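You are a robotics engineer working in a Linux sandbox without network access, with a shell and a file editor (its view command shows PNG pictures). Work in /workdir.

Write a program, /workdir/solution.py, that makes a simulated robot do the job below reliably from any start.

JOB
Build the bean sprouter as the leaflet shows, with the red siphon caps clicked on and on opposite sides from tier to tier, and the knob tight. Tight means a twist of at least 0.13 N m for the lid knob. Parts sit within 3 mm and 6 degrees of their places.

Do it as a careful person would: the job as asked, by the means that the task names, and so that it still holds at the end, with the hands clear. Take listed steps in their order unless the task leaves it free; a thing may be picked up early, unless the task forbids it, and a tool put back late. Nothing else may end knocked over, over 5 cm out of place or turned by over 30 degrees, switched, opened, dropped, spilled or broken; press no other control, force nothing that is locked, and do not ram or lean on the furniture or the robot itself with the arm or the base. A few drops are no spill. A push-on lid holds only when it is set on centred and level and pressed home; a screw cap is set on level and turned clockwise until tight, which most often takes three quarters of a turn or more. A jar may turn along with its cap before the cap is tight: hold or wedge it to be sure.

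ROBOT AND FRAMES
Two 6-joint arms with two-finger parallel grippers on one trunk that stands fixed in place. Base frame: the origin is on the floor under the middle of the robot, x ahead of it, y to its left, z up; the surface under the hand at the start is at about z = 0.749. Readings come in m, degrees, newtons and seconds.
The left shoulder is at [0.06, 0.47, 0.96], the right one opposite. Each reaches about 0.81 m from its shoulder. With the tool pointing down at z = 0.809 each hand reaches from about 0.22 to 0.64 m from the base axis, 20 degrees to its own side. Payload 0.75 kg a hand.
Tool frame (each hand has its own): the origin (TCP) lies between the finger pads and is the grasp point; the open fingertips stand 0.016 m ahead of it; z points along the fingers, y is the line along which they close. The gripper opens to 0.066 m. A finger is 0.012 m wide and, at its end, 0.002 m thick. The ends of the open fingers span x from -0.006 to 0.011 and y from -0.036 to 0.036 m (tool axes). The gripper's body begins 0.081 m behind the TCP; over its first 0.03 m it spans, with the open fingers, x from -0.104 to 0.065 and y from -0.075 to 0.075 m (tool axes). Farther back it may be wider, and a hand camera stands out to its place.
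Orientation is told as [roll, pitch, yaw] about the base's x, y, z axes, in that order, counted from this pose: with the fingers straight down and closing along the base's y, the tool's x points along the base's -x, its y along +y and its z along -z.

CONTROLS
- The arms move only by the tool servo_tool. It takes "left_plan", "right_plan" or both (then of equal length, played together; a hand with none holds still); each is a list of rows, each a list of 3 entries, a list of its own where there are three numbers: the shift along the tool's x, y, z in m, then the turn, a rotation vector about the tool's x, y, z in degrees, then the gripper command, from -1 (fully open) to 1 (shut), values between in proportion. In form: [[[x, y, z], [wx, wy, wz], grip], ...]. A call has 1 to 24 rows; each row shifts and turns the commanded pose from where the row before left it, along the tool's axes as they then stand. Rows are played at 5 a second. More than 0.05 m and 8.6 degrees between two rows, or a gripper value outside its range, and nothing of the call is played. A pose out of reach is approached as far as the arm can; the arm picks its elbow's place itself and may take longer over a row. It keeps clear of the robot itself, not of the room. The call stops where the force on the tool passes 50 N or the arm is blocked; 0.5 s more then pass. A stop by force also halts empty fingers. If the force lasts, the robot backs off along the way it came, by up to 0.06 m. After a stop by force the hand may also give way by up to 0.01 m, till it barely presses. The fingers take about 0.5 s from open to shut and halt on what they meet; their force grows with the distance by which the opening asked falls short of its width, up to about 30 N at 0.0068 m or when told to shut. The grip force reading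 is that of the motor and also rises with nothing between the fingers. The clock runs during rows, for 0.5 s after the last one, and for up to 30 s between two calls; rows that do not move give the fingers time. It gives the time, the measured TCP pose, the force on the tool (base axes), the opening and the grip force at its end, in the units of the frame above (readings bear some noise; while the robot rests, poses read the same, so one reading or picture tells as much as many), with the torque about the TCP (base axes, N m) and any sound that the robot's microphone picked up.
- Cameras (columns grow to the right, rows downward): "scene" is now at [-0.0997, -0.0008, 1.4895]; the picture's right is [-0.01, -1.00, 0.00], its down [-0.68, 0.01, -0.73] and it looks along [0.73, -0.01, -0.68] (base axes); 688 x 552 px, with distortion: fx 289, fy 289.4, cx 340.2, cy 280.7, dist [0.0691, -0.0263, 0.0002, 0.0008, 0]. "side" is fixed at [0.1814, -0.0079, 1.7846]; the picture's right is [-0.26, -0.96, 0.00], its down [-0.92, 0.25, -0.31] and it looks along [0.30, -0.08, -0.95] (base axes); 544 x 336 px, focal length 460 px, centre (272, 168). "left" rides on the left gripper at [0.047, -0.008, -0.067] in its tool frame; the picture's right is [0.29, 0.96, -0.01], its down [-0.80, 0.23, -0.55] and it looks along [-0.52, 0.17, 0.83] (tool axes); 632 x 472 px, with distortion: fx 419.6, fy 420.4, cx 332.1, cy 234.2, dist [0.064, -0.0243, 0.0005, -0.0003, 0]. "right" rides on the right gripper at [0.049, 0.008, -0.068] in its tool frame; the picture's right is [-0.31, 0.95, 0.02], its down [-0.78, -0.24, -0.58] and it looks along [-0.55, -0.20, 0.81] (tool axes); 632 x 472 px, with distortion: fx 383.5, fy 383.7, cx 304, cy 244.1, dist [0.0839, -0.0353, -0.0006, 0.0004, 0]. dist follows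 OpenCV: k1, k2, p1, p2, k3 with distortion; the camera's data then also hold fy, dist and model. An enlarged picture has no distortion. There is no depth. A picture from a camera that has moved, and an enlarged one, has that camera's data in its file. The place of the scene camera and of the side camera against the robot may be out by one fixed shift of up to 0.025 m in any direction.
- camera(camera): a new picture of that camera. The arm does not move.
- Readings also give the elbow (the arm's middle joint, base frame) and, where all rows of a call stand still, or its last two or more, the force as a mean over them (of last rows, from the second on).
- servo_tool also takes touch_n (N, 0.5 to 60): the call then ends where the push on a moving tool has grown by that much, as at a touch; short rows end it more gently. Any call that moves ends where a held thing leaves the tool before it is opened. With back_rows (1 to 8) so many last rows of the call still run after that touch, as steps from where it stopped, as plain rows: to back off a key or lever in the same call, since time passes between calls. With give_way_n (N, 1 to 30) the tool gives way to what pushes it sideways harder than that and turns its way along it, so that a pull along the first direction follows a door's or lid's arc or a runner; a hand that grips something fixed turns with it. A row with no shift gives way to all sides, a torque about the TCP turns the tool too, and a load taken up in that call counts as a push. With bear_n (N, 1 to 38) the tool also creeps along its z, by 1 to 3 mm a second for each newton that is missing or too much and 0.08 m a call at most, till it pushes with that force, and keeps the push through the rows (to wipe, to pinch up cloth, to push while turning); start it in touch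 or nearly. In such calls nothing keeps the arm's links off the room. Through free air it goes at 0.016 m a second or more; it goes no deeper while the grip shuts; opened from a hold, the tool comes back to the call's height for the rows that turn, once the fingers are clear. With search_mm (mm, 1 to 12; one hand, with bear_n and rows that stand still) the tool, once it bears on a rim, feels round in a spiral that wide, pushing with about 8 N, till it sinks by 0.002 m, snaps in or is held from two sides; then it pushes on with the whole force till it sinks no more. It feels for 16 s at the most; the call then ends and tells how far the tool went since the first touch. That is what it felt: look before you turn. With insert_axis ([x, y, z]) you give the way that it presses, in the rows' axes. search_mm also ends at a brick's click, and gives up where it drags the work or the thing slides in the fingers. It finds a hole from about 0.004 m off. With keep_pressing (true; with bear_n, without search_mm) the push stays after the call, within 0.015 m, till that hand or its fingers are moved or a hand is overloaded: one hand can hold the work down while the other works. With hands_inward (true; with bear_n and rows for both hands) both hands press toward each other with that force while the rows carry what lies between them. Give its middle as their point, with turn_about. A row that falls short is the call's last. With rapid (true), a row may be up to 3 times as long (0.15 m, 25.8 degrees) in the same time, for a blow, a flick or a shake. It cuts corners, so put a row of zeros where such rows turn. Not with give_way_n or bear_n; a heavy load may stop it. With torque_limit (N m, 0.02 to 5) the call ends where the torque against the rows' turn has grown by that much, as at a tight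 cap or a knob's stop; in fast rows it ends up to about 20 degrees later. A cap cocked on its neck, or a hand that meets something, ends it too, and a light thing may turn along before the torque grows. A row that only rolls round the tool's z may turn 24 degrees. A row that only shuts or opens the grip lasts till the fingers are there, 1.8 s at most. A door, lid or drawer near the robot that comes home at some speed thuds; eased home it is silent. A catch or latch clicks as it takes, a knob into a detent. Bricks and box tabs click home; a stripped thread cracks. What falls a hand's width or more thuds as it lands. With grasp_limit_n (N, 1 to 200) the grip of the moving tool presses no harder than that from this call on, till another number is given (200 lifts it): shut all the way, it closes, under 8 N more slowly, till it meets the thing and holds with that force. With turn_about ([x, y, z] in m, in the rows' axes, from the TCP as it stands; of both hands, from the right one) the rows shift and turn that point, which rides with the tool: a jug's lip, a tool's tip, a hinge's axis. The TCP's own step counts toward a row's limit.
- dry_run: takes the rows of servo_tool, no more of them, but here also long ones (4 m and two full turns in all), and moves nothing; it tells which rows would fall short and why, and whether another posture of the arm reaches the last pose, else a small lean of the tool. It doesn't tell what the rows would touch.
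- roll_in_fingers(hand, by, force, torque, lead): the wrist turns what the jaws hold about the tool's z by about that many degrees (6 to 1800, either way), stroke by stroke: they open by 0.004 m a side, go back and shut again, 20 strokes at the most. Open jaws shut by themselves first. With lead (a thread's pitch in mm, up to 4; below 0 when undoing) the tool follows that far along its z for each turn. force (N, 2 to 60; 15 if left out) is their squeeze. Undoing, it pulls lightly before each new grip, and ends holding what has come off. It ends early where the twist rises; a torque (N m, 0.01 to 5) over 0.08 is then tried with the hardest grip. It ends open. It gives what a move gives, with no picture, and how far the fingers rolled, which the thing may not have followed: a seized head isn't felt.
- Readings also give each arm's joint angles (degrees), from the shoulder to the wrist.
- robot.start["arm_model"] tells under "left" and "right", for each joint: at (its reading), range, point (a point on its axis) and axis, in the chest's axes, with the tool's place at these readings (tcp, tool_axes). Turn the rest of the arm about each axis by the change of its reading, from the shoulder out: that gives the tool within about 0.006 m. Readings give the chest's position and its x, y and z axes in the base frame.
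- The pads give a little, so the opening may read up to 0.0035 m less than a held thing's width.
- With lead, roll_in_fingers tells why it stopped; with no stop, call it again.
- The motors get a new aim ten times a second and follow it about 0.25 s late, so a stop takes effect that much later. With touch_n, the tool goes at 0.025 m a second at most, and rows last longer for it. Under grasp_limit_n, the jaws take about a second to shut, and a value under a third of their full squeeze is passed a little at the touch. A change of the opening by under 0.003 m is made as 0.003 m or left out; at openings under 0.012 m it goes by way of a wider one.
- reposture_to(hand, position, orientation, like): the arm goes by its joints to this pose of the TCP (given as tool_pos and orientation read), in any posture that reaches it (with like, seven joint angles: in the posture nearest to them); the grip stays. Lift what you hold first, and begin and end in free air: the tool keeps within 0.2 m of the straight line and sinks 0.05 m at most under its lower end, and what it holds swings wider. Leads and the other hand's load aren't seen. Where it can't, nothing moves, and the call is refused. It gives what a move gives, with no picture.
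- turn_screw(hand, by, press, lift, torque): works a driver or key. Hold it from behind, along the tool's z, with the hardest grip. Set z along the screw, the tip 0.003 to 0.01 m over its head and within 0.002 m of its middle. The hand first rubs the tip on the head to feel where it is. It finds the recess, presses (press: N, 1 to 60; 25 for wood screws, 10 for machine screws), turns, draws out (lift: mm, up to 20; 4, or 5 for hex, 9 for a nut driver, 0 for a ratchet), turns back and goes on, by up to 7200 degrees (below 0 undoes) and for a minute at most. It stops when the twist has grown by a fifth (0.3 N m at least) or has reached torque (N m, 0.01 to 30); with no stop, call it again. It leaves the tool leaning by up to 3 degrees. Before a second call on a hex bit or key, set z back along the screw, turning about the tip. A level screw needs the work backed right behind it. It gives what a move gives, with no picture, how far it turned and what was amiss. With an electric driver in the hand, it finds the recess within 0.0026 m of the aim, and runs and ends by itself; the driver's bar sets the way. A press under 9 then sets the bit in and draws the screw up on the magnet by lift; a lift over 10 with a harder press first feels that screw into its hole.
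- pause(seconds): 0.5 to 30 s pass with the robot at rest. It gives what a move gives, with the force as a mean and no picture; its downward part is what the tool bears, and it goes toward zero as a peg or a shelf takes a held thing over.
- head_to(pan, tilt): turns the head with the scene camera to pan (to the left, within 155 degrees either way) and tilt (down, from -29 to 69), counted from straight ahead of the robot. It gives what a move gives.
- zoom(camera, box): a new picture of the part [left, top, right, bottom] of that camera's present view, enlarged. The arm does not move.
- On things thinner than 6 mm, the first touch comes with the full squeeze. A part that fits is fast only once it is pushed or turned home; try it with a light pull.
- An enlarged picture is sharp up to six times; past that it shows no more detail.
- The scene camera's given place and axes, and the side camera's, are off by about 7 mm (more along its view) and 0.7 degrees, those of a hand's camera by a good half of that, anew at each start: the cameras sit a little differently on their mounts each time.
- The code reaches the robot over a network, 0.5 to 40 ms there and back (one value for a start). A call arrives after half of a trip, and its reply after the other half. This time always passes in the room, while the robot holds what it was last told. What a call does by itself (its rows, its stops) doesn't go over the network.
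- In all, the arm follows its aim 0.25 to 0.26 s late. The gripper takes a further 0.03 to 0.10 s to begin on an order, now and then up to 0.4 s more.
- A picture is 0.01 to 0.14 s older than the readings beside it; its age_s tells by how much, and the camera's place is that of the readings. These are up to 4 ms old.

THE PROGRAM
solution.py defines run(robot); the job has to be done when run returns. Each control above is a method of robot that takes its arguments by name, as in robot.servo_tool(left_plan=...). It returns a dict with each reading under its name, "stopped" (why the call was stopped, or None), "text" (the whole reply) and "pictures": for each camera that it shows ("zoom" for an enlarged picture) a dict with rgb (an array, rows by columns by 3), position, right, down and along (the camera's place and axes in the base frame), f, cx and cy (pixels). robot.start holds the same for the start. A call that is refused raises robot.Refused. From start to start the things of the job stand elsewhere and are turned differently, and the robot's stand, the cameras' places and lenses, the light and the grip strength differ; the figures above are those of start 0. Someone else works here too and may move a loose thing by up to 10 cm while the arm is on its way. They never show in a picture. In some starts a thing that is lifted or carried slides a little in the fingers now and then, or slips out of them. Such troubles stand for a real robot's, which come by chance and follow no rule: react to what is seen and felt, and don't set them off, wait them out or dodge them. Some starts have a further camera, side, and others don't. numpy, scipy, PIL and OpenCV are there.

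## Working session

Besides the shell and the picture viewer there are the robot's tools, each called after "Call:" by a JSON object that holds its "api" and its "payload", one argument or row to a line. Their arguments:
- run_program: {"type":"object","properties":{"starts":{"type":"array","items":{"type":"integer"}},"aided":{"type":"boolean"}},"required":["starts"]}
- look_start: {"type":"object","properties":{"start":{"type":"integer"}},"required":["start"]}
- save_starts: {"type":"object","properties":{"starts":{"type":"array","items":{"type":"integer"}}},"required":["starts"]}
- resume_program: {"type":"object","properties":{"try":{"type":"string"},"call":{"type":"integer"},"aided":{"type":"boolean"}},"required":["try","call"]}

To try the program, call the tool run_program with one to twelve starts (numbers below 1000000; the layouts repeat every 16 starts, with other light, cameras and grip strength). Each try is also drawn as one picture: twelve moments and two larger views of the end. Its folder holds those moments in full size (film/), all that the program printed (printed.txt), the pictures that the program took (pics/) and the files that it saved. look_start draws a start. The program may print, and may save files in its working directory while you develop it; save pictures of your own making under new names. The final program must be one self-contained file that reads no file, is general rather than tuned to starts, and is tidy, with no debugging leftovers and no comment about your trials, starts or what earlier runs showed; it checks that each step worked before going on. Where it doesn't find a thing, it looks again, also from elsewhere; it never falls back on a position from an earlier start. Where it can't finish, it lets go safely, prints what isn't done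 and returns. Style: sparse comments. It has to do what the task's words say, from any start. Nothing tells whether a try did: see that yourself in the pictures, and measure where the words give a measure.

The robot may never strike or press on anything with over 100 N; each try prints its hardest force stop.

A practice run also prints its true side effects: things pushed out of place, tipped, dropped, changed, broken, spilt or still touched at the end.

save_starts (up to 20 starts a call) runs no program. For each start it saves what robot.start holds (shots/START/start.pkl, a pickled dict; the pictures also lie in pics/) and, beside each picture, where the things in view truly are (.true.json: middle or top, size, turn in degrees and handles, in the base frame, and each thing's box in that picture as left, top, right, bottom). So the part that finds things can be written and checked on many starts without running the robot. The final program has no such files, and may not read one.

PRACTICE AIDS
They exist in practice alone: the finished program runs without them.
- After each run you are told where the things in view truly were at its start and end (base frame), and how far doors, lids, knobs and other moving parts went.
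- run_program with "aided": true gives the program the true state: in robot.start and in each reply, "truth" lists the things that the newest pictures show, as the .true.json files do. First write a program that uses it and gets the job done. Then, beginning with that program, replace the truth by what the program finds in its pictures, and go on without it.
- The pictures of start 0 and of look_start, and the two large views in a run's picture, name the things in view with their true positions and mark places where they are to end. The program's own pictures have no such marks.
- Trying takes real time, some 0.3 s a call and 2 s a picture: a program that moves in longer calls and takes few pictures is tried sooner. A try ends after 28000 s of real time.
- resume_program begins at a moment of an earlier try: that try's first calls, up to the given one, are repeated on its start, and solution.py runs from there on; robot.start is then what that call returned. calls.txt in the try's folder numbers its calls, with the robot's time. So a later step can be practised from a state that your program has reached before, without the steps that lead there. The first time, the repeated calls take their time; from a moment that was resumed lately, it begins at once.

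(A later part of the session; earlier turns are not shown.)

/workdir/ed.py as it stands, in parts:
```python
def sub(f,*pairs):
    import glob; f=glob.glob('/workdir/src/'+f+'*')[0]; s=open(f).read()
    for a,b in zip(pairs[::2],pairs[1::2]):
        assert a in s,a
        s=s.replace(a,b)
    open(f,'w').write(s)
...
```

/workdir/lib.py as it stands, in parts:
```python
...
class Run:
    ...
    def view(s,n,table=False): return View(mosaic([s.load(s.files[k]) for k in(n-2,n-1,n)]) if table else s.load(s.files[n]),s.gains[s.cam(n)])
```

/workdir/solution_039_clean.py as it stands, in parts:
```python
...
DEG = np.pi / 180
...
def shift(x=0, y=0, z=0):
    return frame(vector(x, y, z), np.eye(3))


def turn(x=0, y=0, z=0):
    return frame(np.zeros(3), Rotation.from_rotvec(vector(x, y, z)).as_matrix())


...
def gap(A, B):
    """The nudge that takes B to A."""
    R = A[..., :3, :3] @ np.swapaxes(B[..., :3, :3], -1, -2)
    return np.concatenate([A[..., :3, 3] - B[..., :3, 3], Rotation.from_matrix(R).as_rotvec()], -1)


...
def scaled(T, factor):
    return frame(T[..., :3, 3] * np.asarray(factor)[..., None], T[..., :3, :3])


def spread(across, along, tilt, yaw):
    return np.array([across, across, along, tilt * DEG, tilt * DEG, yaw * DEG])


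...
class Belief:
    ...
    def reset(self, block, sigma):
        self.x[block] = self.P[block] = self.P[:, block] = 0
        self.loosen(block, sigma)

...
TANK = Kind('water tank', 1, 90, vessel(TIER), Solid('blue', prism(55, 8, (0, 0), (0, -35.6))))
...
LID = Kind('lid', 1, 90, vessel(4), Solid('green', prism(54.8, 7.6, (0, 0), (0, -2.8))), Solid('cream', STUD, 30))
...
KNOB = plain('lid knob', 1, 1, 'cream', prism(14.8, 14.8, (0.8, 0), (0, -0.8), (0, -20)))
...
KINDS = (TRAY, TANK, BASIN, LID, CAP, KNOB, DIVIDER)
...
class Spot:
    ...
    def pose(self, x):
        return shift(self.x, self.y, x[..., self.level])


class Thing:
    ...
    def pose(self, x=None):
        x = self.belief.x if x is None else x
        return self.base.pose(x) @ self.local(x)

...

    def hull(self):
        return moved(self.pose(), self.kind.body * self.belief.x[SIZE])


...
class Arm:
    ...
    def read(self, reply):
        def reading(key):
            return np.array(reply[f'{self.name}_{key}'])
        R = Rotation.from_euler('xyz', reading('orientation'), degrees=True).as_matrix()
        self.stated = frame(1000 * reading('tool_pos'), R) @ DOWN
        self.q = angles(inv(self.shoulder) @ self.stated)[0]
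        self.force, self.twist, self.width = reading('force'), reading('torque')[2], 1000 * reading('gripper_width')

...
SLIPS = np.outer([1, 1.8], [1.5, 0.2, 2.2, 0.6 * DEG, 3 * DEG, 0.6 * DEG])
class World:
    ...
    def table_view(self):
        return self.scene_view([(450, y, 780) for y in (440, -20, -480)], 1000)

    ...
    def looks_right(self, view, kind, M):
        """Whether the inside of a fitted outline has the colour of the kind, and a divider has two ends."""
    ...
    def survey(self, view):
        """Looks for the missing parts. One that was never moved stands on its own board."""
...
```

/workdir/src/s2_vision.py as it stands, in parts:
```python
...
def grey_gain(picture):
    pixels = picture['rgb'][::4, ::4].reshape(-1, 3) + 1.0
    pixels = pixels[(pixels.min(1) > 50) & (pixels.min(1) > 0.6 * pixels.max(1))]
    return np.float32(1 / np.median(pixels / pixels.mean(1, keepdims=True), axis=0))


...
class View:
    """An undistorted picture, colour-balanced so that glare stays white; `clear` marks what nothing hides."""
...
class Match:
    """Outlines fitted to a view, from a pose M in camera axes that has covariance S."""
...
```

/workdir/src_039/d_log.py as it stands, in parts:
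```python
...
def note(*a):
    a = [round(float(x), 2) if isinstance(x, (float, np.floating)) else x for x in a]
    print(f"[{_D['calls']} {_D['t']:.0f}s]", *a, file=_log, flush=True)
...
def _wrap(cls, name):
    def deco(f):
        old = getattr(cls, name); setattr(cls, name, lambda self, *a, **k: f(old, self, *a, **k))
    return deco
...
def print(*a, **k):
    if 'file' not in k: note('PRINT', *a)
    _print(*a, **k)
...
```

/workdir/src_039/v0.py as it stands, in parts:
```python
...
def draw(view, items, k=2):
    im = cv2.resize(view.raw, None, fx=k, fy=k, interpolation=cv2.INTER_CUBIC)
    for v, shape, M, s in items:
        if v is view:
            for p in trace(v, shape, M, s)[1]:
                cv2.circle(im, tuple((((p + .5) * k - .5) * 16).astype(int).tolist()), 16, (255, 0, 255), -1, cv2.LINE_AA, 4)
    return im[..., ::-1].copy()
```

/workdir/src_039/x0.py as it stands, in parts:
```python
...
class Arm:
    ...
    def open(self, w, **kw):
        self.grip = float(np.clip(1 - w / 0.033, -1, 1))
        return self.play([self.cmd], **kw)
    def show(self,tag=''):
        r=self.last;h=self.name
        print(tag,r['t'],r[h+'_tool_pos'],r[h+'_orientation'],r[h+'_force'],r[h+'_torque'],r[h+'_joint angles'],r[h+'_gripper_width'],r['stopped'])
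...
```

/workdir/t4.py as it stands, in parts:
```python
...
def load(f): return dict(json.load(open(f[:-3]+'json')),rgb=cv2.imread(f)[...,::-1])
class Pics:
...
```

View /workdir/pics/m.png

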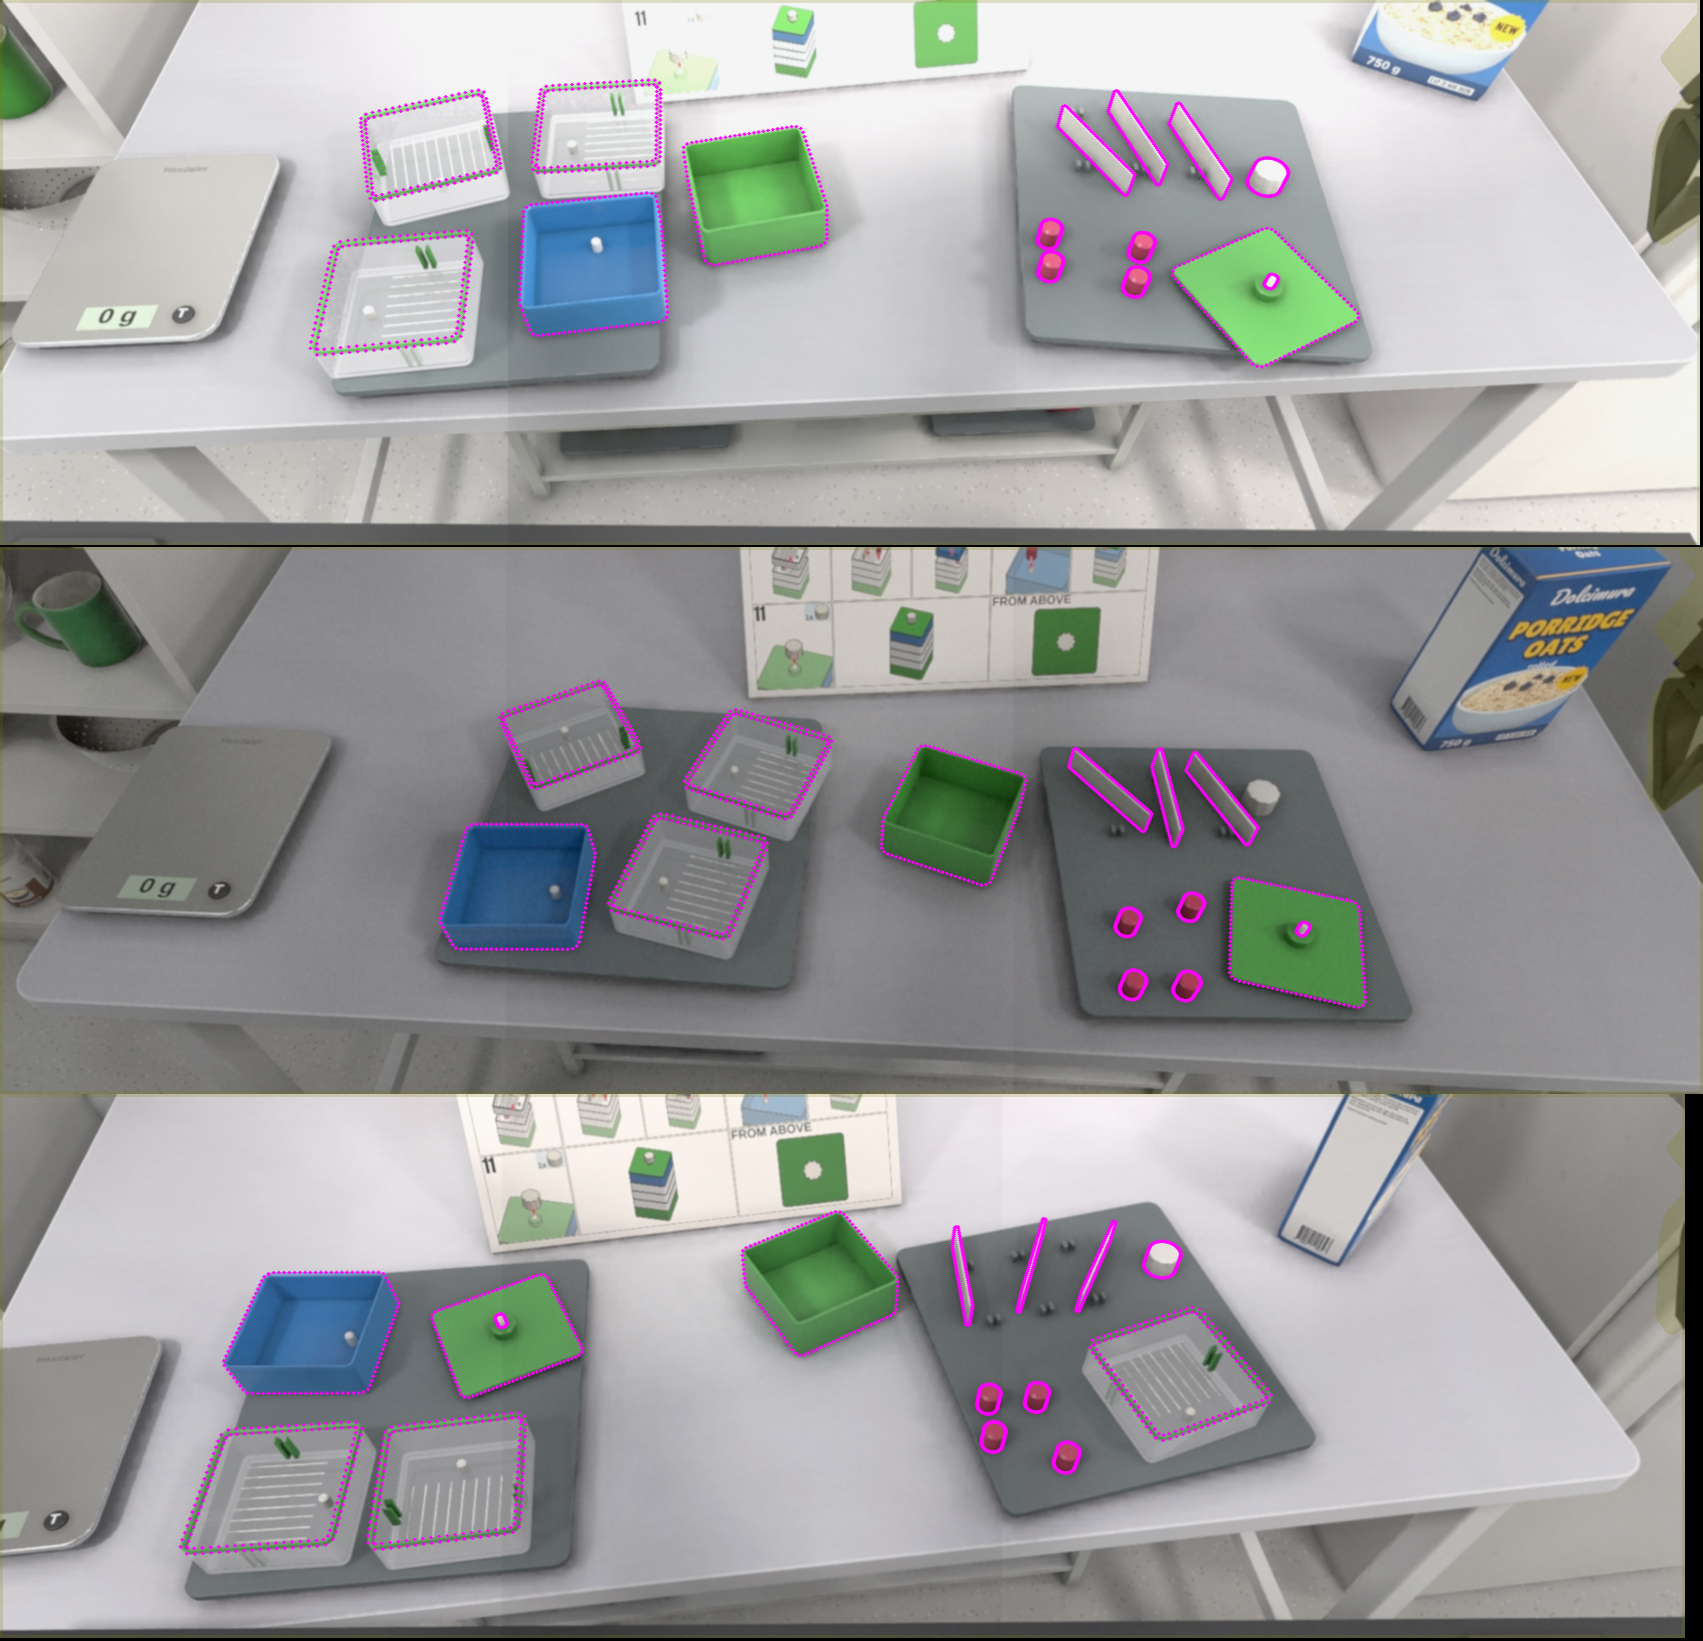

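```bash
cd /workdir && cat > t8.py <<'EOF'
__name__='x'; exec(open('t4.py').read())
w=World(Pics('runs/025_start71')); v=w.table_view()
om=World.match
def m(s,view,t,*a):
    r=om(s,view,t,*a)
    if t.kind is KNOB: print(t.pose()[:3,3],r.quality,r.shown,s.looks_right(view,KNOB,r.pose))
    return r
World.match=m; w.survey(v); print(w.gains)
a=v.rgb[180:330,1050:1300]; t=v.tints['cream'][180:330,1050:1300]
ims=[cv2.resize(x,None,fx=2,fy=2) for x in(np.uint8(np.clip(a*1.5,0,255)),np.uint8(np.clip(np.dstack([t]*3)*3,0,255)))]
d='runs/039_start122'; calls=[l.split() for l in open(d+'/calls.txt')]; ns=[int(c[0]) for c in calls if c[3] in('camera','zoom')]
F=dict(zip(ns,sorted([f for f in glob.glob(d+'/pics/*.png') if '/000_' not in f],key=lambda f:int(f.split('/')[-1].split('_')[0]))))
ims+=[cv2.resize(load(F[n])['rgb'],(500,390)) for n in(526,527,543,544)]
show(ims,3)
EOF
python3 t8.py
```

```text
[ 490.   -403.6   787.06] 0.64 1.0 True
[ 354.   -281.6   787.06] 0.6060606060606061 0.66 False
[ 450.8  -370.    787.06] 0.65 1.0 True
[ 393.2  -334.8   787.06] 0.47619047619047616 0.84 False
[ 401.6  -431.6   787.06] 0.3793103448275862 0.87 False
{'left': array([1.04, 1.01, 0.95], dtype=float32), 'right': array([0.99, 0.99, 1.01], dtype=float32), 'scene': array([0.96, 0.94, 1.12], dtype=float32)}
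```

View /workdir/pics/m.png

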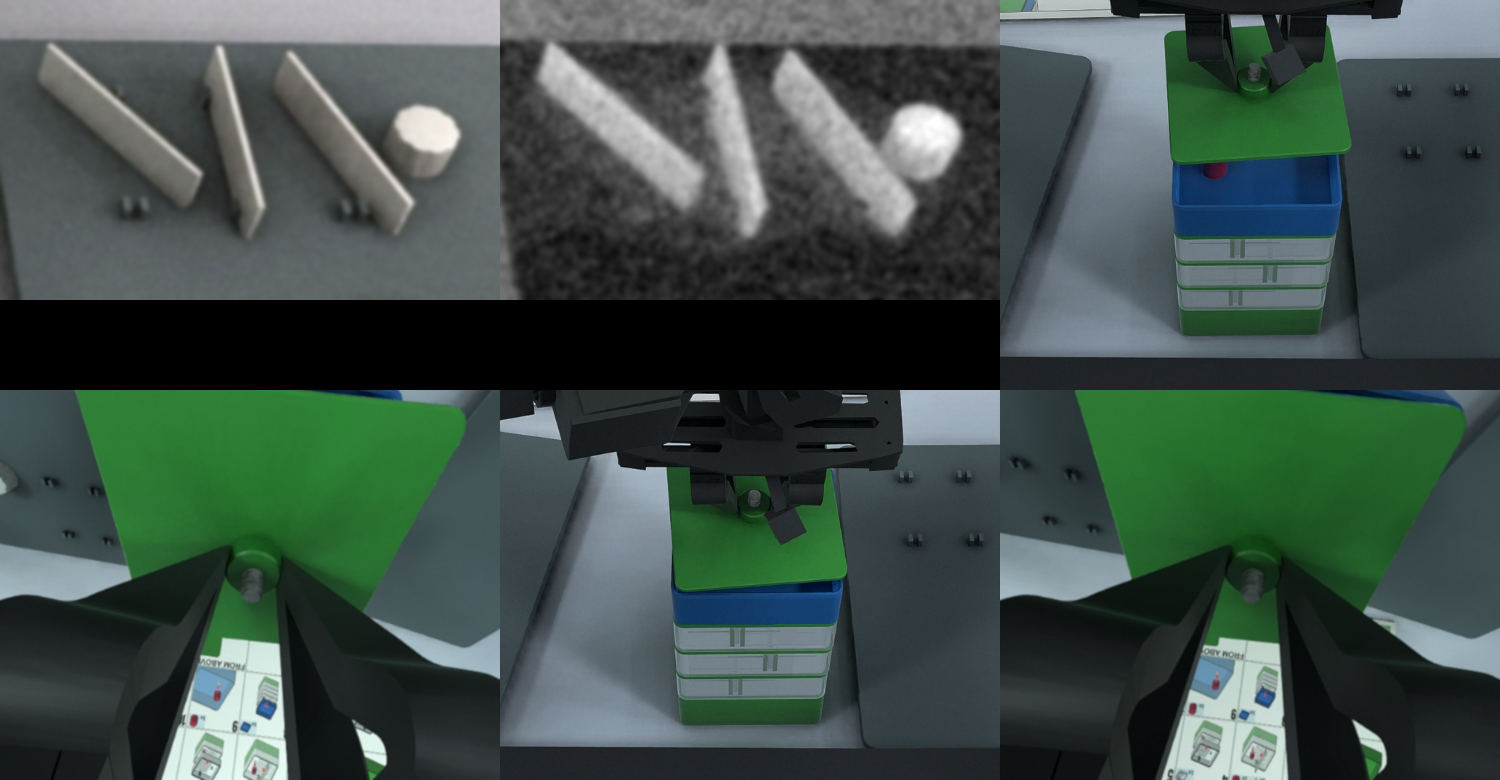

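```bash
cd /workdir && grep -n -E "GRIP_DOUBT|PINCH|SLIPS" src/s[0-9]*.py | cut -c1-170; cat > t9.py <<'EOF'
__name__='x'; exec(open('t4.py').read())
d='runs/039_start122'; calls=[l.split() for l in open(d+'/calls.txt')]; ns=[int(c[0]) for c in calls if c[3] in('camera','zoom')]
F=dict(zip(ns,sorted([f for f in glob.glob(d+'/pics/*.png') if '/000_' not in f],key=lambda f:int(f.split('/')[-1].split('_')[0]))))
g=grey_gain(load(d+'/pics/000_scene.png')); s=34/36; ims=[]
for n,h in((526,42),(536,42),(543,17),(555,3),(558,3)):
    v=View(load(F[n]),g); P=[]; it=[]
    for k,z in((TANK,932),(LID,932+h)):
        M=scaled(inv(v.stated)@shift(286,-8,z)@turn(z=-5*DEG),1/s); R=np.kron(np.eye(2),v.stated[:3,:3].T); S=R@np.diag(spread(8,6,1,4)**2)@R.T
        m=max((Match(v,k.shapes,M,S,i) for i in range(5)),key=lambda m:m.quality); P.append(v.stated@scaled(m.pose,s)); it.append((k.shapes,m.pose))
    print(n,gap(P[1],P[0])/spread(1,1,1,1),m.quality); ims.append(cv2.resize(draw(v,it,1),(400,320)))
ims=ims[2:4]+[cv2.resize(load(F[n])['rgb'],(400,320)) for n in(517,524,527,537)]
show(ims,3)
EOF
python3 t9.py; grep -h "lid held" runs/0[23]*/log.txt | grep -v scene | awk '{print $7,$8,$9}' | sed 's/[qsz]//g' | python3 -c "
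import sys,numpy as np
a=np.loadtxt(sys.stdin); print(len(a),np.percentile(a,[0,2,10,50,90,98,100],axis=0).T)"
```

```text
src/s5_world.py:8:SLIPS = np.outer([1, 1.8], [1.5, 0.2, 2.2, 0.6 * DEG, 3 * DEG, 0.6 * DEG])
src/s6_plan.py:6:PINCH = shift(3, 0, 10)
src/s6_plan.py:7:GRIP_DOUBT = np.array([1, 0.4, 1.3, 1.2 * DEG, 1.2 * DEG, 0.7 * DEG])
src/s7_job.py:102:                self.belief.reset(arm.held.block, SLIPS[0])
src/s7_job.py:103:                world.see(world.hand_view(arm), arm.held, 0.05, 0.5, SLIPS)
src/s7_job.py:147:        off = gap(inv(arm.pose()) @ target() @ PINCH, PINCH) * [1, 0, 1, 0, 1, kind is LID]
src/s7_job.py:148:        thing.put(arm, scaled(nudge(PINCH, off) @ inv(plan.hold @ PINCH), 1 / world.size), GRIP_DOUBT, PINCH)
src/s7_job.py:151:        world.see(world.hand_view(arm), thing, 0.05, 0.5, SLIPS)
src/s7_job.py:158:        thing.loosen(0.3 * SLIPS[0])
src/s7_job.py:159:        seen = [(world.see(view, thing, 0.05, 0.45, SLIPS if view.arm or thing.kind.big else ()),
526 [ 0.95  1.74 50.9  -0.28 -0.31  4.26] 0.8538461538461538
536 [ 0.22  1.98 51.39 -0.87 -1.45  5.1 ] 0.5923076923076923
543 [-0.22  1.29 14.12 -0.29 -1.57  4.97] 0.6615384615384615
555 [-0.48 -0.3   4.35  0.35 -0.21  0.59] 0.9846153846153847
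558 [-0.77 -0.25  4.78  0.34 -0.19  0.56] 0.9846153846153847
172 [[0.14   0.28   0.9    1.     1.     1.     1.    ]
 [0.21   0.3042 0.38   0.48   0.62   0.66   0.71  ]
 [0.2    0.3    0.4    0.7    1.88   4.3    6.7   ]]
```

View /workdir/pics/m.png

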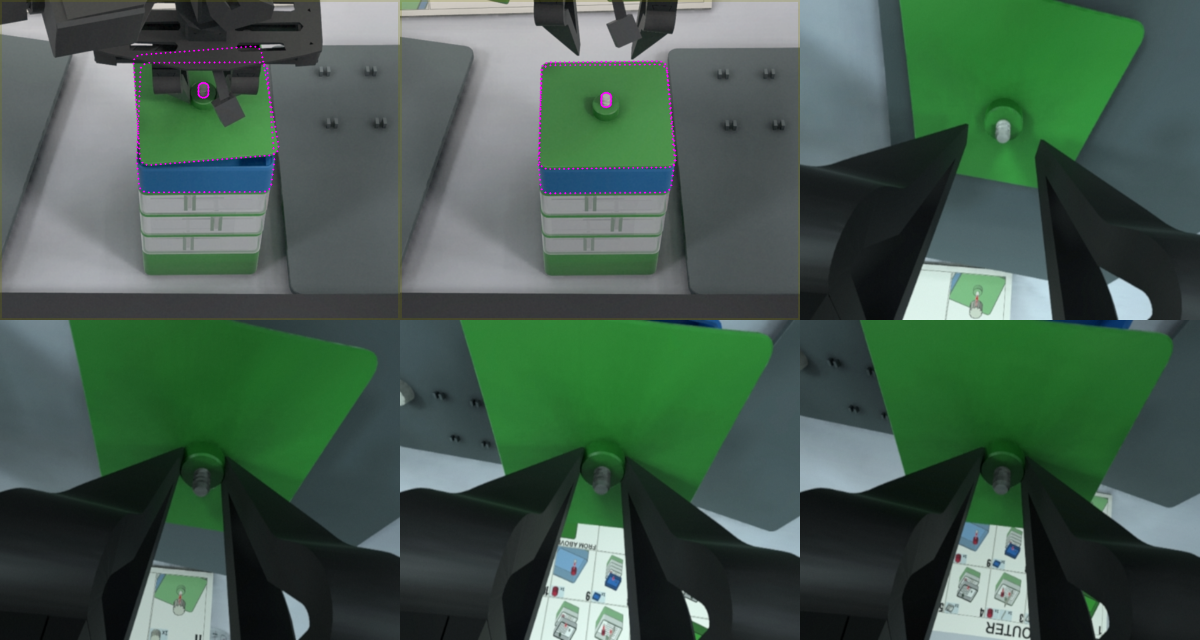

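```bash
cd /workdir && cat > t10.py <<'EOF'
exec(open('lib.py').read())
import collections
K={k.name:k for k in KINDS}; tot=collections.Counter()
for f in sorted(glob.glob('runs/0[23]*/matches.pkl')):
    if f[5:8] in('022','023'): continue
    try: M=pickle.load(open(f,'rb'))
    except Exception: continue
    best={}; first={}
    for m in M:
        if m[2] and m[8]:
            first.setdefault((m[0],m[7]),m)
            if m[6]>=best.get((m[0],m[7]),m)[6]: best[m[0],m[7]]=m
    R=None
    for key,m in best.items():
        tot[m[1]]+=1
        if m[6]<(.7 if K[m[1]].big else .5):
            R=R or Run(f.split('/')[1]); v=R.view(m[0]); m0=first[key]; v.clear=np.unpackbits(m[10])[:v.valid.size].reshape(v.valid.shape)
            r=max((Match(v,K[m[1]].shapes,m0[3],m0[4]+np.diag(spread(3,3,3,3)**2),i) for i in range(6)),key=lambda r:r.quality)
            print(f.split('/')[1],m[0],m[1],f'q{m[6]:.2f} -> {r.quality:.2f} s{r.shown:.2f}',gap(inv(m0[3])@r.pose,np.eye(4))/spread(1,1,1,1))
print(tot)
EOF
python3 t10.py
```

```text
020_start41 39 basin q0.00 -> 0.00 s0.06 [ 0.  0. -0.  0.  0.  0.]
020_start41 441 water tank q0.00 -> 0.00 s0.06 [0. 0. 0. 0. 0. 0.]
020_start41 444 water tank q0.00 -> 0.00 s0.06 [-0.  0.  0. -0. -0. -0.]
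020_start41 450 water tank q0.00 -> 0.00 s0.06 [-0.  0.  0. -0. -0. -0.]
021_start48 40 basin q0.00 -> 0.00 s0.07 [0. 0. 0. 0. 0. 0.]
021_start51 40 basin q0.00 -> 0.00 s0.06 [ 0.  0.  0.  0. -0.  0.]
021_start52 269 divider q0.48 -> 0.48 s0.31 [-0.63  4.41  0.36 -1.76 -0.5  -0.28]
021_start52 392 divider q0.48 -> 0.39 s0.31 [-0.03  2.04  0.46 -4.5  -0.59  1.02]
021_start52 579 lid knob q0.42 -> 0.41 s0.64 [-0.13  0.17  0.04  0.06 -0.48  0.  ]
021_start53 40 basin q0.00 -> 0.00 s0.06 [ 0.  0.  0.  0. -0. -0.]
021_start53 68 seed tray q0.00 -> 0.00 s0.08 [ 0.34 -0.01 -0.09 -0.07 -0.05 -0.26]
026_start66 41 basin q0.00 -> 0.00 s0.07 [ 0.  0.  0. -0. -0. -0.]
026_start73 246 divider q0.46 -> 0.46 s0.28 [-0.28 -1.39  0.28 -0.48  0.11 -0.59]
030_start76 50 basin q0.00 -> 0.00 s0.06 [ 0.  0.  0.  0. -0.  0.]
030_start76 456 water tank q0.00 -> 0.00 s0.07 [ 0.  0.  0. -0. -0. -0.]
030_start76 459 water tank q0.00 -> 0.00 s0.07 [ 0.  0.  0. -0. -0. -0.]
030_start76 465 water tank q0.00 -> 0.00 s0.07 [ 0. -0.  0. -0. -0. -0.]
030_start82 470 water tank q0.00 -> 0.00 s0.07 [-0.  0.  0.  0.  0.  0.]
030_start95 73 seed tray q0.67 -> 0.77 s0.09 [-0.54  0.43 -0.94  1.13  0.17 -0.69]
031_start76 40 basin q0.00 -> 0.00 s0.07 [ 0.  0.  0.  0. -0. -0.]
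031_start76 256 seed tray q0.00 -> 0.00 s0.05 [-0.  0.  0.  0.  0. -0.]
031_start76 259 seed tray q0.00 -> 0.00 s0.05 [ 0. -0.  0. -0.  0.  0.]
031_start76 266 seed tray q0.00 -> 0.00 s0.05 [ 0.  0.  0. -0.  0.  0.]
031_start76 292 seed tray q0.00 -> 0.00 s0.05 [-0. -0.  0.  0. -0.  0.]
031_start76 624 water tank q0.00 -> 0.00 s0.07 [ 0. -0.  0. -0. -0. -0.]
031_start76 627 water tank q0.00 -> 0.00 s0.07 [ 0.  0.  0.  0. -0.  0.]
031_start76 633 water tank q0.00 -> 0.00 s0.07 [ 0. -0.  0. -0. -0. -0.]
031_start82 605 water tank q0.00 -> 0.00 s0.07 [ 0.  0.  0. -0. -0.  0.]
031_start82 608 water tank q0.00 -> 0.00 s0.07 [ 0.  0.  0.  0.  0. -0.]
031_start82 614 water tank q0.00 -> 0.00 s0.07 [-0.  0.  0.  0.  0. -0.]
031_start85 732 lid knob q0.45 -> 0.44 s0.64 [-0.03  0.13 -0.37 -0.64 -0.69 -0.22]
037_start53 39 basin q0.00 -> 0.00 s0.06 [ 0.  0. -0. -0.  0. -0.]
037_start60 41 basin q0.00 -> 0.00 s0.04 [ 0.  0.  0.  0. -0. -0.]
037_start60 70 seed tray q0.00 -> 0.00 s0.03 [0. 0. 0. 0. 0. 0.]
037_start60 73 seed tray q0.00 -> 0.00 s0.04 [-0.  0. -0. -0. -0. -0.]
037_start60 78 seed tray q0.00 -> 0.00 s0.04 [ 0.  0.  0.  0.  0. -0.]
037_start60 363 seed tray q0.00 -> 0.00 s0.04 [ 0.  0. -0. -0.  0. -0.]
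037_start60 366 seed tray q0.00 -> 0.00 s0.03 [ 0.  0.  0.  0. -0.  0.]
037_start60 371 seed tray q0.00 -> 0.00 s0.03 [-0.  0. -0. -0.  0. -0.]
037_start60 514 water tank q0.00 -> 0.00 s0.04 [0. 0. 0. 0. 0. 0.]
037_start60 517 water tank q0.00 -> 0.00 s0.04 [ 0.  0. -0. -0. -0.  0.]
037_start60 522 water tank q0.00 -> 0.00 s0.04 [-0.  0.  0.  0.  0. -0.]
038_start65 52 basin q0.00 -> 0.00 s0.07 [-0.  0.  0. -0.  0. -0.]
038_start65 124 seed tray q0.00 -> 0.00 s0.05 [-0. -0.  0. -0.  0.  0.]
038_start65 127 seed tray q0.00 -> 0.00 s0.05 [ 0. -0.  0. -0.  0.  0.]
038_start92 41 basin q0.00 -> 0.00 s0.06 [0. 0. 0. 0. 0. 0.]
038_start92 369 seed tray q0.00 -> 0.00 s0.05 [ 0. -0.  0.  0. -0. -0.]
038_start92 372 seed tray q0.00 -> 0.00 s0.05 [-0. -0.  0. -0.  0.  0.]
038_start92 377 seed tray q0.00 -> 0.00 s0.05 [ 0.  0. -0.  0. -0.  0.]
038_start92 541 water tank q0.00 -> 0.00 s0.06 [-0.  0.  0.  0. -0.  0.]
038_start92 544 water tank q0.00 -> 0.00 s0.06 [0. 0. 0. 0. 0. 0.]
038_start92 550 water tank q0.00 -> 0.00 s0.06 [ 0. -0.  0. -0. -0.  0.]
038_start99 562 water tank q0.00 -> 0.00 s0.07 [ 0.  0. -0. -0.  0.  0.]
038_start99 565 water tank q0.00 -> 0.00 s0.07 [ 0.  0. -0.  0. -0. -0.]
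038_start99 569 water tank q0.00 -> 0.00 s0.07 [-0. -0.  0. -0. -0.  0.]
Counter({'siphon cap': 499, 'divider': 497, 'seed tray': 428, 'water tank': 144, 'lid': 139, 'lid knob': 124, 'basin': 43})
```

```bash
cd /workdir && python3 - <<'EOF'
exec(open('ed.py').read())
sub('s5',"SLIPS = np.outer([1, 1.8], [1.5, 0.2, 2.2, 0.6 * DEG, 3 * DEG, 0.6 * DEG])\n","")
sub('s3','''    def hull(self):
''','''    def slips(self):
        """How far it may slip in the fingers, a little or much. The lid is held by its round boss."""
        return np.outer([1, 1.8], [1.5, 0.2, 2.2, 0.6 * DEG, 3 * DEG, (3 if self.kind is LID else 0.6) * DEG])

    def hull(self):
''')
sub('s7',"self.belief.reset(arm.held.block, SLIPS[0])","self.belief.reset(arm.held.block, arm.held.slips()[0])",
 "arm.held, 0.05, 0.5, SLIPS)","arm.held, 0.05, 0.5, arm.held.slips())",
 "thing, 0.05, 0.5, SLIPS)","thing, 0.05, 0.5, thing.slips())",
 "0.3 * SLIPS[0]","0.3 * thing.slips()[0]",
 "0.45, SLIPS if","0.45, thing.slips() if")
EOF
grep -n SLIPS src/*.py; tail -22 src/d_log.py | cut -c1-220; cat ev.sh
cat > src/d_glare.py <<'EOF'


_G = {}
def _expose(pics):
    for c, p in pics.items():
        key = 'scene' if c == 'zoom' else c
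        if key not in _G:
            g = grey_gain(p); cast = np.float32([(1.07, .99, .94), (1.07, .99, .94), (.92, 1, 1.08)][int(p['rgb'].sum()) % 3])
            _G[key] = g * cast * (340 if key == 'scene' else 290) / np.percentile(p['rgb'].max(2), 99.5); note('GLARE', key, _G[key])
        p['rgb'] = np.uint8(np.clip(p['rgb'] * _G[key] + .5, 0, 255))
class _Glare:
    def __init__(s, r): s.r = r; s.start = r.start; s.Refused = r.Refused; _expose(s.start['pictures'])
    def __getattr__(s, name):
        def call(**k):
            r = getattr(s.r, name)(**k); _expose(r.get('pictures') or {}); return r
        return call
@_wrap(Job, 'fetch')
def _(old, self, p):
    old(self, p)
    if p.thing.kind is LID:
        a = (6, -9, 12)[_D['calls'] % 3]; note('INJECT lid twist', a); p.thing.rest = p.thing.rest @ turn(z=a * DEG)
_run2 = run
def run(robot): _run2(_Glare(robot))
EOF
./mk.sh log glare
```

```text
@_wrap(Job, 'centre_lid')
def _(old, self, arm):
    note('SQUARE'); _D['trace'] = (arm.pose(), [])
    try: return old(self, arm)
    finally: note('SQUARED', ' '.join(_D.pop('trace')[1]), gap(self.top.root().pose(), self.top.pose()) / spread(1, 1, 1, 1), 'twist', arm.twist)
@_wrap(Job, 'leans')
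def _(old, self, tier):
    r = old(self, tier); m = _P[-1]
    note('LEAN', tier.kind.name, r, norm(np.cross((_D['view'].pose(self.belief.x) @ m[5])[:3, 2], tier.root().pose()[:3, 2])) / DEG, 'q', m[6], _vs_truth(self.world, tier)); return r
@_wrap(World, 'survey')
def _(old, self, view, *a, **k):
    m = list(self.missing); old(self, view, *a, **k)
    note('SURVEY', f'v{view.n}', 'found', len(m) - len(self.missing), [(t.kind.name, t.pose()[:3, 3].round()) for t in m if t in self.things] if len(m) < 8 else '', 'missing', [t.kind.name for t in self.missing])
_print = print
def print(*a, **k):
    if 'file' not in k: note('PRINT', *a)
    _print(*a, **k)
_run = run
def run(robot):
    try: _run(_Robot(robot))
    except Exception: note(traceback.format_exc()); raise
    finally: _flush(); pickle.dump(_P, open('matches.pkl', 'wb'))
#!/bin/bash
# ev.sh RUN [N] : main events
grep -E "FETCH|PLACED|AFTER|PRINT|EXTRA|SURVEY|LEAN" runs/$1*/log.txt | sed -E 's/^\[([0-9]+) [0-9]+s\]/\1/; s/seed |siphon |water |Setback: //g; s/ +/ /g; s/\[ /[/g; s/votes.*//; s/(AFTER[^]]*\]).*/\1/; s/size [0-9.]+ //; s/([0-9]\.[0-9])[0-9]+/\1/g' | cut -c1-130 | awk -v a=${2:-0} -v b=${3:-9999} '$1>=a&&$1<=b'
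1584 solution.py
```

Call:
{"api": "run_program", "payload": {
  "starts": [121,122,123,126,129,71],
  "aided": true
}}

```text
start 121: the program ran to its end; ended at 807 s after 788 calls; force stops 0; side effects: none; picture: runs/040_start121/film.png
truly, at the start (base frame, m): sprouter basin middle [0.469, -0.155, 0.777], turned -163.0 degrees; seed tray middle [0.515, 0.222, 0.795], turned 166.0 degrees; seed divider middle [0.543, -0.307, 0.787], turned 112.0 degrees; seed tray middle [0.387, 0.234, 0.795], turned -112.0 degrees; seed divider middle [0.513, -0.372, 0.787], turned 123.0 degrees; seed tray middle [0.515, 0.082, 0.795], turned -56.0 degrees; seed divider middle [0.55, -0.404, 0.787], turned 112.0 degrees; water tank middle [0.38, -0.457, 0.794], turned -129.0 degrees; sprouter lid middle [0.371, 0.085, 0.79], turned 93.0 degrees; siphon cap middle [0.335, -0.311, 0.784], turned -55.0 degrees; siphon cap middle [0.369, -0.357, 0.784], turned -11.0 degrees; siphon cap middle [0.405, -0.309, 0.784], turned 82.0 degrees; siphon cap middle [0.4, -0.338, 0.784], turned -21.0 degrees; lid knob middle [0.521, -0.492, 0.784], turned 59.0 degrees; seed tray board middle [0.451, 0.163, 0.764], turned -99.0 degrees; fittings board middle [0.46, -0.404, 0.769], turned -83.0 degrees
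truly, at the end (base frame, m): sprouter basin middle [0.357, -0.073, 0.777], turned 179.0 degrees; seed tray middle [0.357, -0.074, 0.884], turned 177.0 degrees; seed divider middle [0.345, -0.073, 0.849], turned 178.0 degrees; seed tray middle [0.357, -0.074, 0.815], turned 179.0 degrees; seed divider middle [0.368, -0.074, 0.815], turned 179.0 degrees; seed tray middle [0.357, -0.074, 0.849], turned -2.0 degrees; seed divider middle [0.368, -0.075, 0.884], turned 177.0 degrees; water tank middle [0.357, -0.074, 0.918], turned -4.0 degrees; sprouter lid middle [0.357, -0.074, 0.948], turned 86.0 degrees; siphon cap middle [0.33, -0.073, 0.812], turned -15.0 degrees; siphon cap middle [0.384, -0.075, 0.915], turned 10.0 degrees; siphon cap middle [0.384, -0.074, 0.846], turned 165.0 degrees; siphon cap middle [0.33, -0.072, 0.881], turned -13.0 degrees; lid knob middle [0.357, -0.074, 0.962], turned -166.0 degrees; kitchen scale tare button middle [0.351, 0.463, 0.773], slid to -0.0 (shut 0.0, open 0.002); kitchen scale middle [0.437, 0.518, 0.763], turned -90.0 degrees
truly, parts that move: kitchen scale tare button slides from 0 (shut) to 2 (open) mm: -0 at the start, -0 to -0 on the way, -0 at the end
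The sprouter is built.

start 122: the program ran to its end; ended at 801 s after 798 calls; force stops 0; side effects: none; picture: runs/040_start122/film.png
truly, at the start (base frame, m): sprouter basin middle [0.398, 0.054, 0.773], turned 128.0 degrees; seed tray middle [0.303, -0.273, 0.79], turned -179.0 degrees; seed divider middle [0.412, -0.14, 0.782], turned 109.0 degrees; seed tray middle [0.314, 0.391, 0.792], turned 165.0 degrees; seed divider middle [0.435, -0.198, 0.782], turned 87.0 degrees; seed tray middle [0.471, 0.334, 0.792], turned -100.0 degrees; seed divider middle [0.438, -0.237, 0.782], turned 61.0 degrees; water tank middle [0.417, 0.215, 0.792], turned 176.0 degrees; sprouter lid middle [0.297, 0.239, 0.787], turned 86.0 degrees; siphon cap middle [0.268, -0.108, 0.779], turned 35.0 degrees; siphon cap middle [0.252, -0.189, 0.779], turned -89.0 degrees; siphon cap middle [0.304, -0.138, 0.779], turned -60.0 degrees; siphon cap middle [0.306, -0.191, 0.779], turned 130.0 degrees; lid knob middle [0.4, -0.29, 0.779], turned -168.0 degrees; fittings board middle [0.356, -0.214, 0.764], turned -89.0 degrees; seed tray board middle [0.38, 0.293, 0.761], turned -100.0 degrees
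truly, at the end (base frame, m): sprouter basin middle [0.285, -0.003, 0.773], turned 89.0 degrees; seed tray middle [0.285, -0.003, 0.878], turned -93.0 degrees; seed divider middle [0.286, 0.009, 0.81], turned 88.0 degrees; seed tray middle [0.285, -0.003, 0.844], turned 87.0 degrees; seed divider middle [0.285, -0.014, 0.844], turned 87.0 degrees; seed tray middle [0.285, -0.003, 0.81], turned -92.0 degrees; seed divider middle [0.286, 0.008, 0.878], turned 87.0 degrees; water tank middle [0.285, -0.003, 0.912], turned 86.0 degrees; sprouter lid middle [0.284, -0.003, 0.941], turned 86.0 degrees; siphon cap middle [0.284, -0.029, 0.807], turned 37.0 degrees; siphon cap middle [0.286, 0.024, 0.841], turned -88.0 degrees; siphon cap middle [0.286, 0.024, 0.909], turned -47.0 degrees; siphon cap middle [0.283, -0.03, 0.875], turned 138.0 degrees; lid knob middle [0.284, -0.003, 0.955], turned -85.0 degrees; kitchen scale tare button middle [0.253, 0.634, 0.769], slid to -0.0 (shut 0.0, open 0.002); porridge oats box middle [0.508, -0.603, 0.861], turned -28.0 degrees
truly, parts that move: kitchen scale tare button slides from 0 (shut) to 2 (open) mm: -0 at the start, -0 to -0 on the way, -0 at the end
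Setback: the seed tray does not sit in its place
The sprouter is built.

start 123: the program ran to its end; ended at 781 s after 757 calls; force stops 0; side effects: none; picture: runs/040_start123/film.png
truly, at the start (base frame, m): sprouter basin middle [0.461, 0.086, 0.769], turned 45.0 degrees; seed tray middle [0.355, 0.299, 0.785], turned -72.0 degrees; seed divider middle [0.464, -0.182, 0.779], turned -119.0 degrees; seed tray middle [0.356, 0.469, 0.785], turned 4.0 degrees; seed divider middle [0.483, -0.238, 0.779], turned -117.0 degrees; seed tray middle [0.5, 0.297, 0.785], turned 172.0 degrees; seed divider middle [0.491, -0.293, 0.779], turned 74.0 degrees; water tank middle [0.485, 0.434, 0.785], turned 88.0 degrees; sprouter lid middle [0.335, -0.341, 0.781], turned 104.0 degrees; siphon cap middle [0.315, -0.175, 0.776], turned -7.0 degrees; siphon cap middle [0.314, -0.205, 0.776], turned 3.0 degrees; siphon cap middle [0.379, -0.158, 0.776], turned -169.0 degrees; siphon cap middle [0.373, -0.232, 0.776], turned 156.0 degrees; lid knob middle [0.501, -0.35, 0.776], turned -15.0 degrees; fittings board middle [0.415, -0.27, 0.76], turned -89.0 degrees; seed tray board middle [0.422, 0.385, 0.754], turned -90.0 degrees
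truly, at the end (base frame, m): sprouter basin middle [0.319, -0.032, 0.769], turned 0.0 degrees; seed tray middle [0.318, -0.032, 0.88], turned -92.0 degrees; seed divider middle [0.319, -0.044, 0.844], turned -91.0 degrees; seed tray middle [0.318, -0.032, 0.808], turned -90.0 degrees; seed divider middle [0.318, -0.02, 0.808], turned -90.0 degrees; seed tray middle [0.318, -0.032, 0.844], turned 89.0 degrees; seed divider middle [0.319, -0.02, 0.88], turned 88.0 degrees; water tank middle [0.318, -0.032, 0.916], turned 87.0 degrees; sprouter lid middle [0.318, -0.032, 0.947], turned 87.0 degrees; siphon cap middle [0.317, -0.06, 0.877], turned 5.0 degrees; siphon cap middle [0.318, -0.06, 0.805], turned 16.0 degrees; siphon cap middle [0.32, -0.004, 0.913], turned -151.0 degrees; siphon cap middle [0.319, -0.004, 0.841], turned 179.0 degrees; lid knob middle [0.318, -0.032, 0.962], turned 1.0 degrees; kitchen scale tare button middle [0.321, 0.595, 0.764], slid to -0.0 (shut 0.0, open 0.002); kitchen scale middle [0.406, 0.652, 0.753], turned -89.0 degrees
truly, parts that move: kitchen scale tare button slides from 0 (shut) to 2 (open) mm: -0 at the start, -0 to -0 on the way, -0 at the end
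Setback: the basin is not where it was
The sprouter is built.

start 126: the program ran to its end; ended at 819 s after 764 calls; force stops 0; side effects: none; picture: runs/040_start126/film.png
truly, at the start (base frame, m): sprouter basin middle [0.547, -0.011, 0.772], turned 46.0 degrees; seed tray middle [0.414, -0.349, 0.789], turned -116.0 degrees; seed divider middle [0.551, -0.214, 0.782], turned -101.0 degrees; seed tray middle [0.384, 0.343, 0.792], turned -146.0 degrees; seed divider middle [0.569, -0.283, 0.782], turned 88.0 degrees; seed tray middle [0.394, 0.18, 0.792], turned 7.0 degrees; seed divider middle [0.588, -0.32, 0.782], turned 73.0 degrees; water tank middle [0.548, 0.192, 0.792], turned -118.0 degrees; sprouter lid middle [0.535, 0.329, 0.787], turned -7.0 degrees; siphon cap middle [0.408, -0.202, 0.779], turned -47.0 degrees; siphon cap middle [0.39, -0.233, 0.779], turned -17.0 degrees; siphon cap middle [0.442, -0.218, 0.779], turned 146.0 degrees; siphon cap middle [0.448, -0.247, 0.779], turned -66.0 degrees; lid knob middle [0.554, -0.411, 0.779], turned -145.0 degrees; fittings board middle [0.497, -0.308, 0.764], turned -92.0 degrees; seed tray board middle [0.465, 0.268, 0.76], turned -89.0 degrees
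truly, at the end (base frame, m): sprouter basin middle [0.365, -0.062, 0.772], turned -6.0 degrees; seed tray middle [0.365, -0.062, 0.844], turned -98.0 degrees; seed divider middle [0.365, -0.073, 0.81], turned -97.0 degrees; seed tray middle [0.365, -0.062, 0.879], turned 81.0 degrees; seed divider middle [0.367, -0.05, 0.844], turned 82.0 degrees; seed tray middle [0.365, -0.062, 0.81], turned 83.0 degrees; seed divider middle [0.364, -0.073, 0.879], turned 81.0 degrees; water tank middle [0.365, -0.062, 0.913], turned -99.0 degrees; sprouter lid middle [0.365, -0.062, 0.943], turned -100.0 degrees; siphon cap middle [0.361, -0.088, 0.911], turned -24.0 degrees; siphon cap middle [0.369, -0.035, 0.876], turned 7.0 degrees; siphon cap middle [0.369, -0.035, 0.807], turned 161.0 degrees; siphon cap middle [0.362, -0.088, 0.841], turned -42.0 degrees; lid knob middle [0.365, -0.062, 0.957], turned 108.0 degrees; kitchen scale tare button middle [0.363, 0.53, 0.768], slid to -0.0 (shut 0.0, open 0.002); kitchen scale middle [0.445, 0.59, 0.758], turned -86.0 degrees
truly, parts that move: kitchen scale tare button slides from 0 (shut) to 2 (open) mm: -0 at the start, -0 to -0 on the way, -0 at the end
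The sprouter is built.

start 129: the program ran to its end; ended at 868 s after 873 calls; force stops 0; side effects: none; picture: runs/040_start129/film.png
truly, at the start (base frame, m): sprouter basin middle [0.448, -0.24, 0.77], turned 1.0 degrees; seed tray middle [0.418, 0.076, 0.789], turned -33.0 degrees; seed divider middle [0.512, -0.352, 0.779], turned -94.0 degrees; seed tray middle [0.43, 0.224, 0.789], turned -61.0 degrees; seed divider middle [0.527, -0.397, 0.779], turned 76.0 degrees; seed tray middle [0.596, 0.183, 0.789], turned -34.0 degrees; seed divider middle [0.509, -0.449, 0.779], turned 77.0 degrees; water tank middle [0.583, 0.03, 0.789], turned -104.0 degrees; sprouter lid middle [0.418, -0.5, 0.782], turned 159.0 degrees; siphon cap middle [0.324, -0.363, 0.777], turned -21.0 degrees; siphon cap middle [0.363, -0.391, 0.777], turned 33.0 degrees; siphon cap middle [0.387, -0.356, 0.777], turned 151.0 degrees; siphon cap middle [0.411, -0.393, 0.777], turned -73.0 degrees; lid knob middle [0.496, -0.532, 0.777], turned -26.0 degrees; fittings board middle [0.458, -0.45, 0.762], turned -84.0 degrees; seed tray board middle [0.511, 0.134, 0.759], turned -98.0 degrees
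truly, at the end (base frame, m): sprouter basin middle [0.361, -0.08, 0.77], turned -1.0 degrees; seed tray middle [0.361, -0.08, 0.874], turned 87.0 degrees; seed divider middle [0.361, -0.068, 0.84], turned -92.0 degrees; seed tray middle [0.361, -0.08, 0.807], turned 89.0 degrees; seed divider middle [0.36, -0.09, 0.807], turned 89.0 degrees; seed tray middle [0.361, -0.08, 0.84], turned -92.0 degrees; seed divider middle [0.36, -0.09, 0.874], turned 87.0 degrees; water tank middle [0.361, -0.08, 0.907], turned -94.0 degrees; sprouter lid middle [0.361, -0.08, 0.936], turned 175.0 degrees; siphon cap middle [0.36, -0.106, 0.837], turned 5.0 degrees; siphon cap middle [0.362, -0.053, 0.804], turned 69.0 degrees; siphon cap middle [0.362, -0.054, 0.871], turned -174.0 degrees; siphon cap middle [0.359, -0.106, 0.904], turned -36.0 degrees; lid knob middle [0.361, -0.08, 0.949], turned -135.0 degrees; kitchen scale tare button middle [0.437, 0.459, 0.767], slid to -0.0 (shut 0.0, open 0.002); fittings board middle [0.458, -0.45, 0.762], turned -84.0 degrees
truly, parts that move: kitchen scale tare button slides from 0 (shut) to 2 (open) mm: -0 at the start, -0 to -0 on the way, -0 at the end
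Setback: the seed tray does not sit in its place
Setback: the seed tray does not sit in its place
The sprouter is built.

start 71: the program ran to its end; ended at 778 s after 729 calls; force stops 0; side effects: none; picture: runs/040_start71/film.png
truly, at the start (base frame, m): sprouter basin middle [0.483, -0.13, 0.764], turned -23.0 degrees; seed tray middle [0.555, 0.225, 0.781], turned 27.0 degrees; seed divider middle [0.505, -0.275, 0.773], turned -56.0 degrees; seed tray middle [0.391, 0.1, 0.781], turned 73.0 degrees; seed divider middle [0.494, -0.326, 0.773], turned 89.0 degrees; seed tray middle [0.517, 0.047, 0.781], turned 68.0 degrees; seed divider middle [0.493, -0.376, 0.773], turned 110.0 degrees; water tank middle [0.39, 0.243, 0.781], turned -90.0 degrees; sprouter lid middle [0.343, -0.402, 0.776], turned 164.0 degrees; siphon cap middle [0.3, -0.258, 0.771], turned 46.0 degrees; siphon cap middle [0.299, -0.301, 0.771], turned 135.0 degrees; siphon cap middle [0.36, -0.266, 0.771], turned 85.0 degrees; siphon cap middle [0.375, -0.322, 0.771], turned -137.0 degrees; lid knob middle [0.497, -0.415, 0.771], turned -139.0 degrees; seed tray board middle [0.471, 0.151, 0.751], turned -95.0 degrees; fittings board middle [0.423, -0.351, 0.755], turned -91.0 degrees
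truly, at the end (base frame, m): sprouter basin middle [0.33, -0.068, 0.764], turned -2.0 degrees; seed tray middle [0.33, -0.069, 0.835], turned -93.0 degrees; seed divider middle [0.33, -0.08, 0.869], turned -94.0 degrees; seed tray middle [0.33, -0.069, 0.869], turned 86.0 degrees; seed divider middle [0.33, -0.079, 0.801], turned 87.0 degrees; seed tray middle [0.33, -0.068, 0.801], turned 87.0 degrees; seed divider middle [0.332, -0.057, 0.835], turned 87.0 degrees; water tank middle [0.33, -0.069, 0.903], turned -94.0 degrees; sprouter lid middle [0.33, -0.069, 0.932], turned 175.0 degrees; siphon cap middle [0.332, -0.042, 0.866], turned 63.0 degrees; siphon cap middle [0.329, -0.095, 0.832], turned 146.0 degrees; siphon cap middle [0.328, -0.096, 0.9], turned 97.0 degrees; siphon cap middle [0.332, -0.041, 0.798], turned -111.0 degrees; lid knob middle [0.33, -0.069, 0.946], turned -21.0 degrees; kitchen scale tare button middle [0.403, 0.511, 0.76], slid to -0.0 (shut 0.0, open 0.002); fittings board middle [0.423, -0.351, 0.755], turned -91.0 degrees
truly, parts that move: kitchen scale tare button slides from 0 (shut) to 2 (open) mm: -0 at the start, -0 to -0 on the way, -0 at the end
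The sprouter is built.
```

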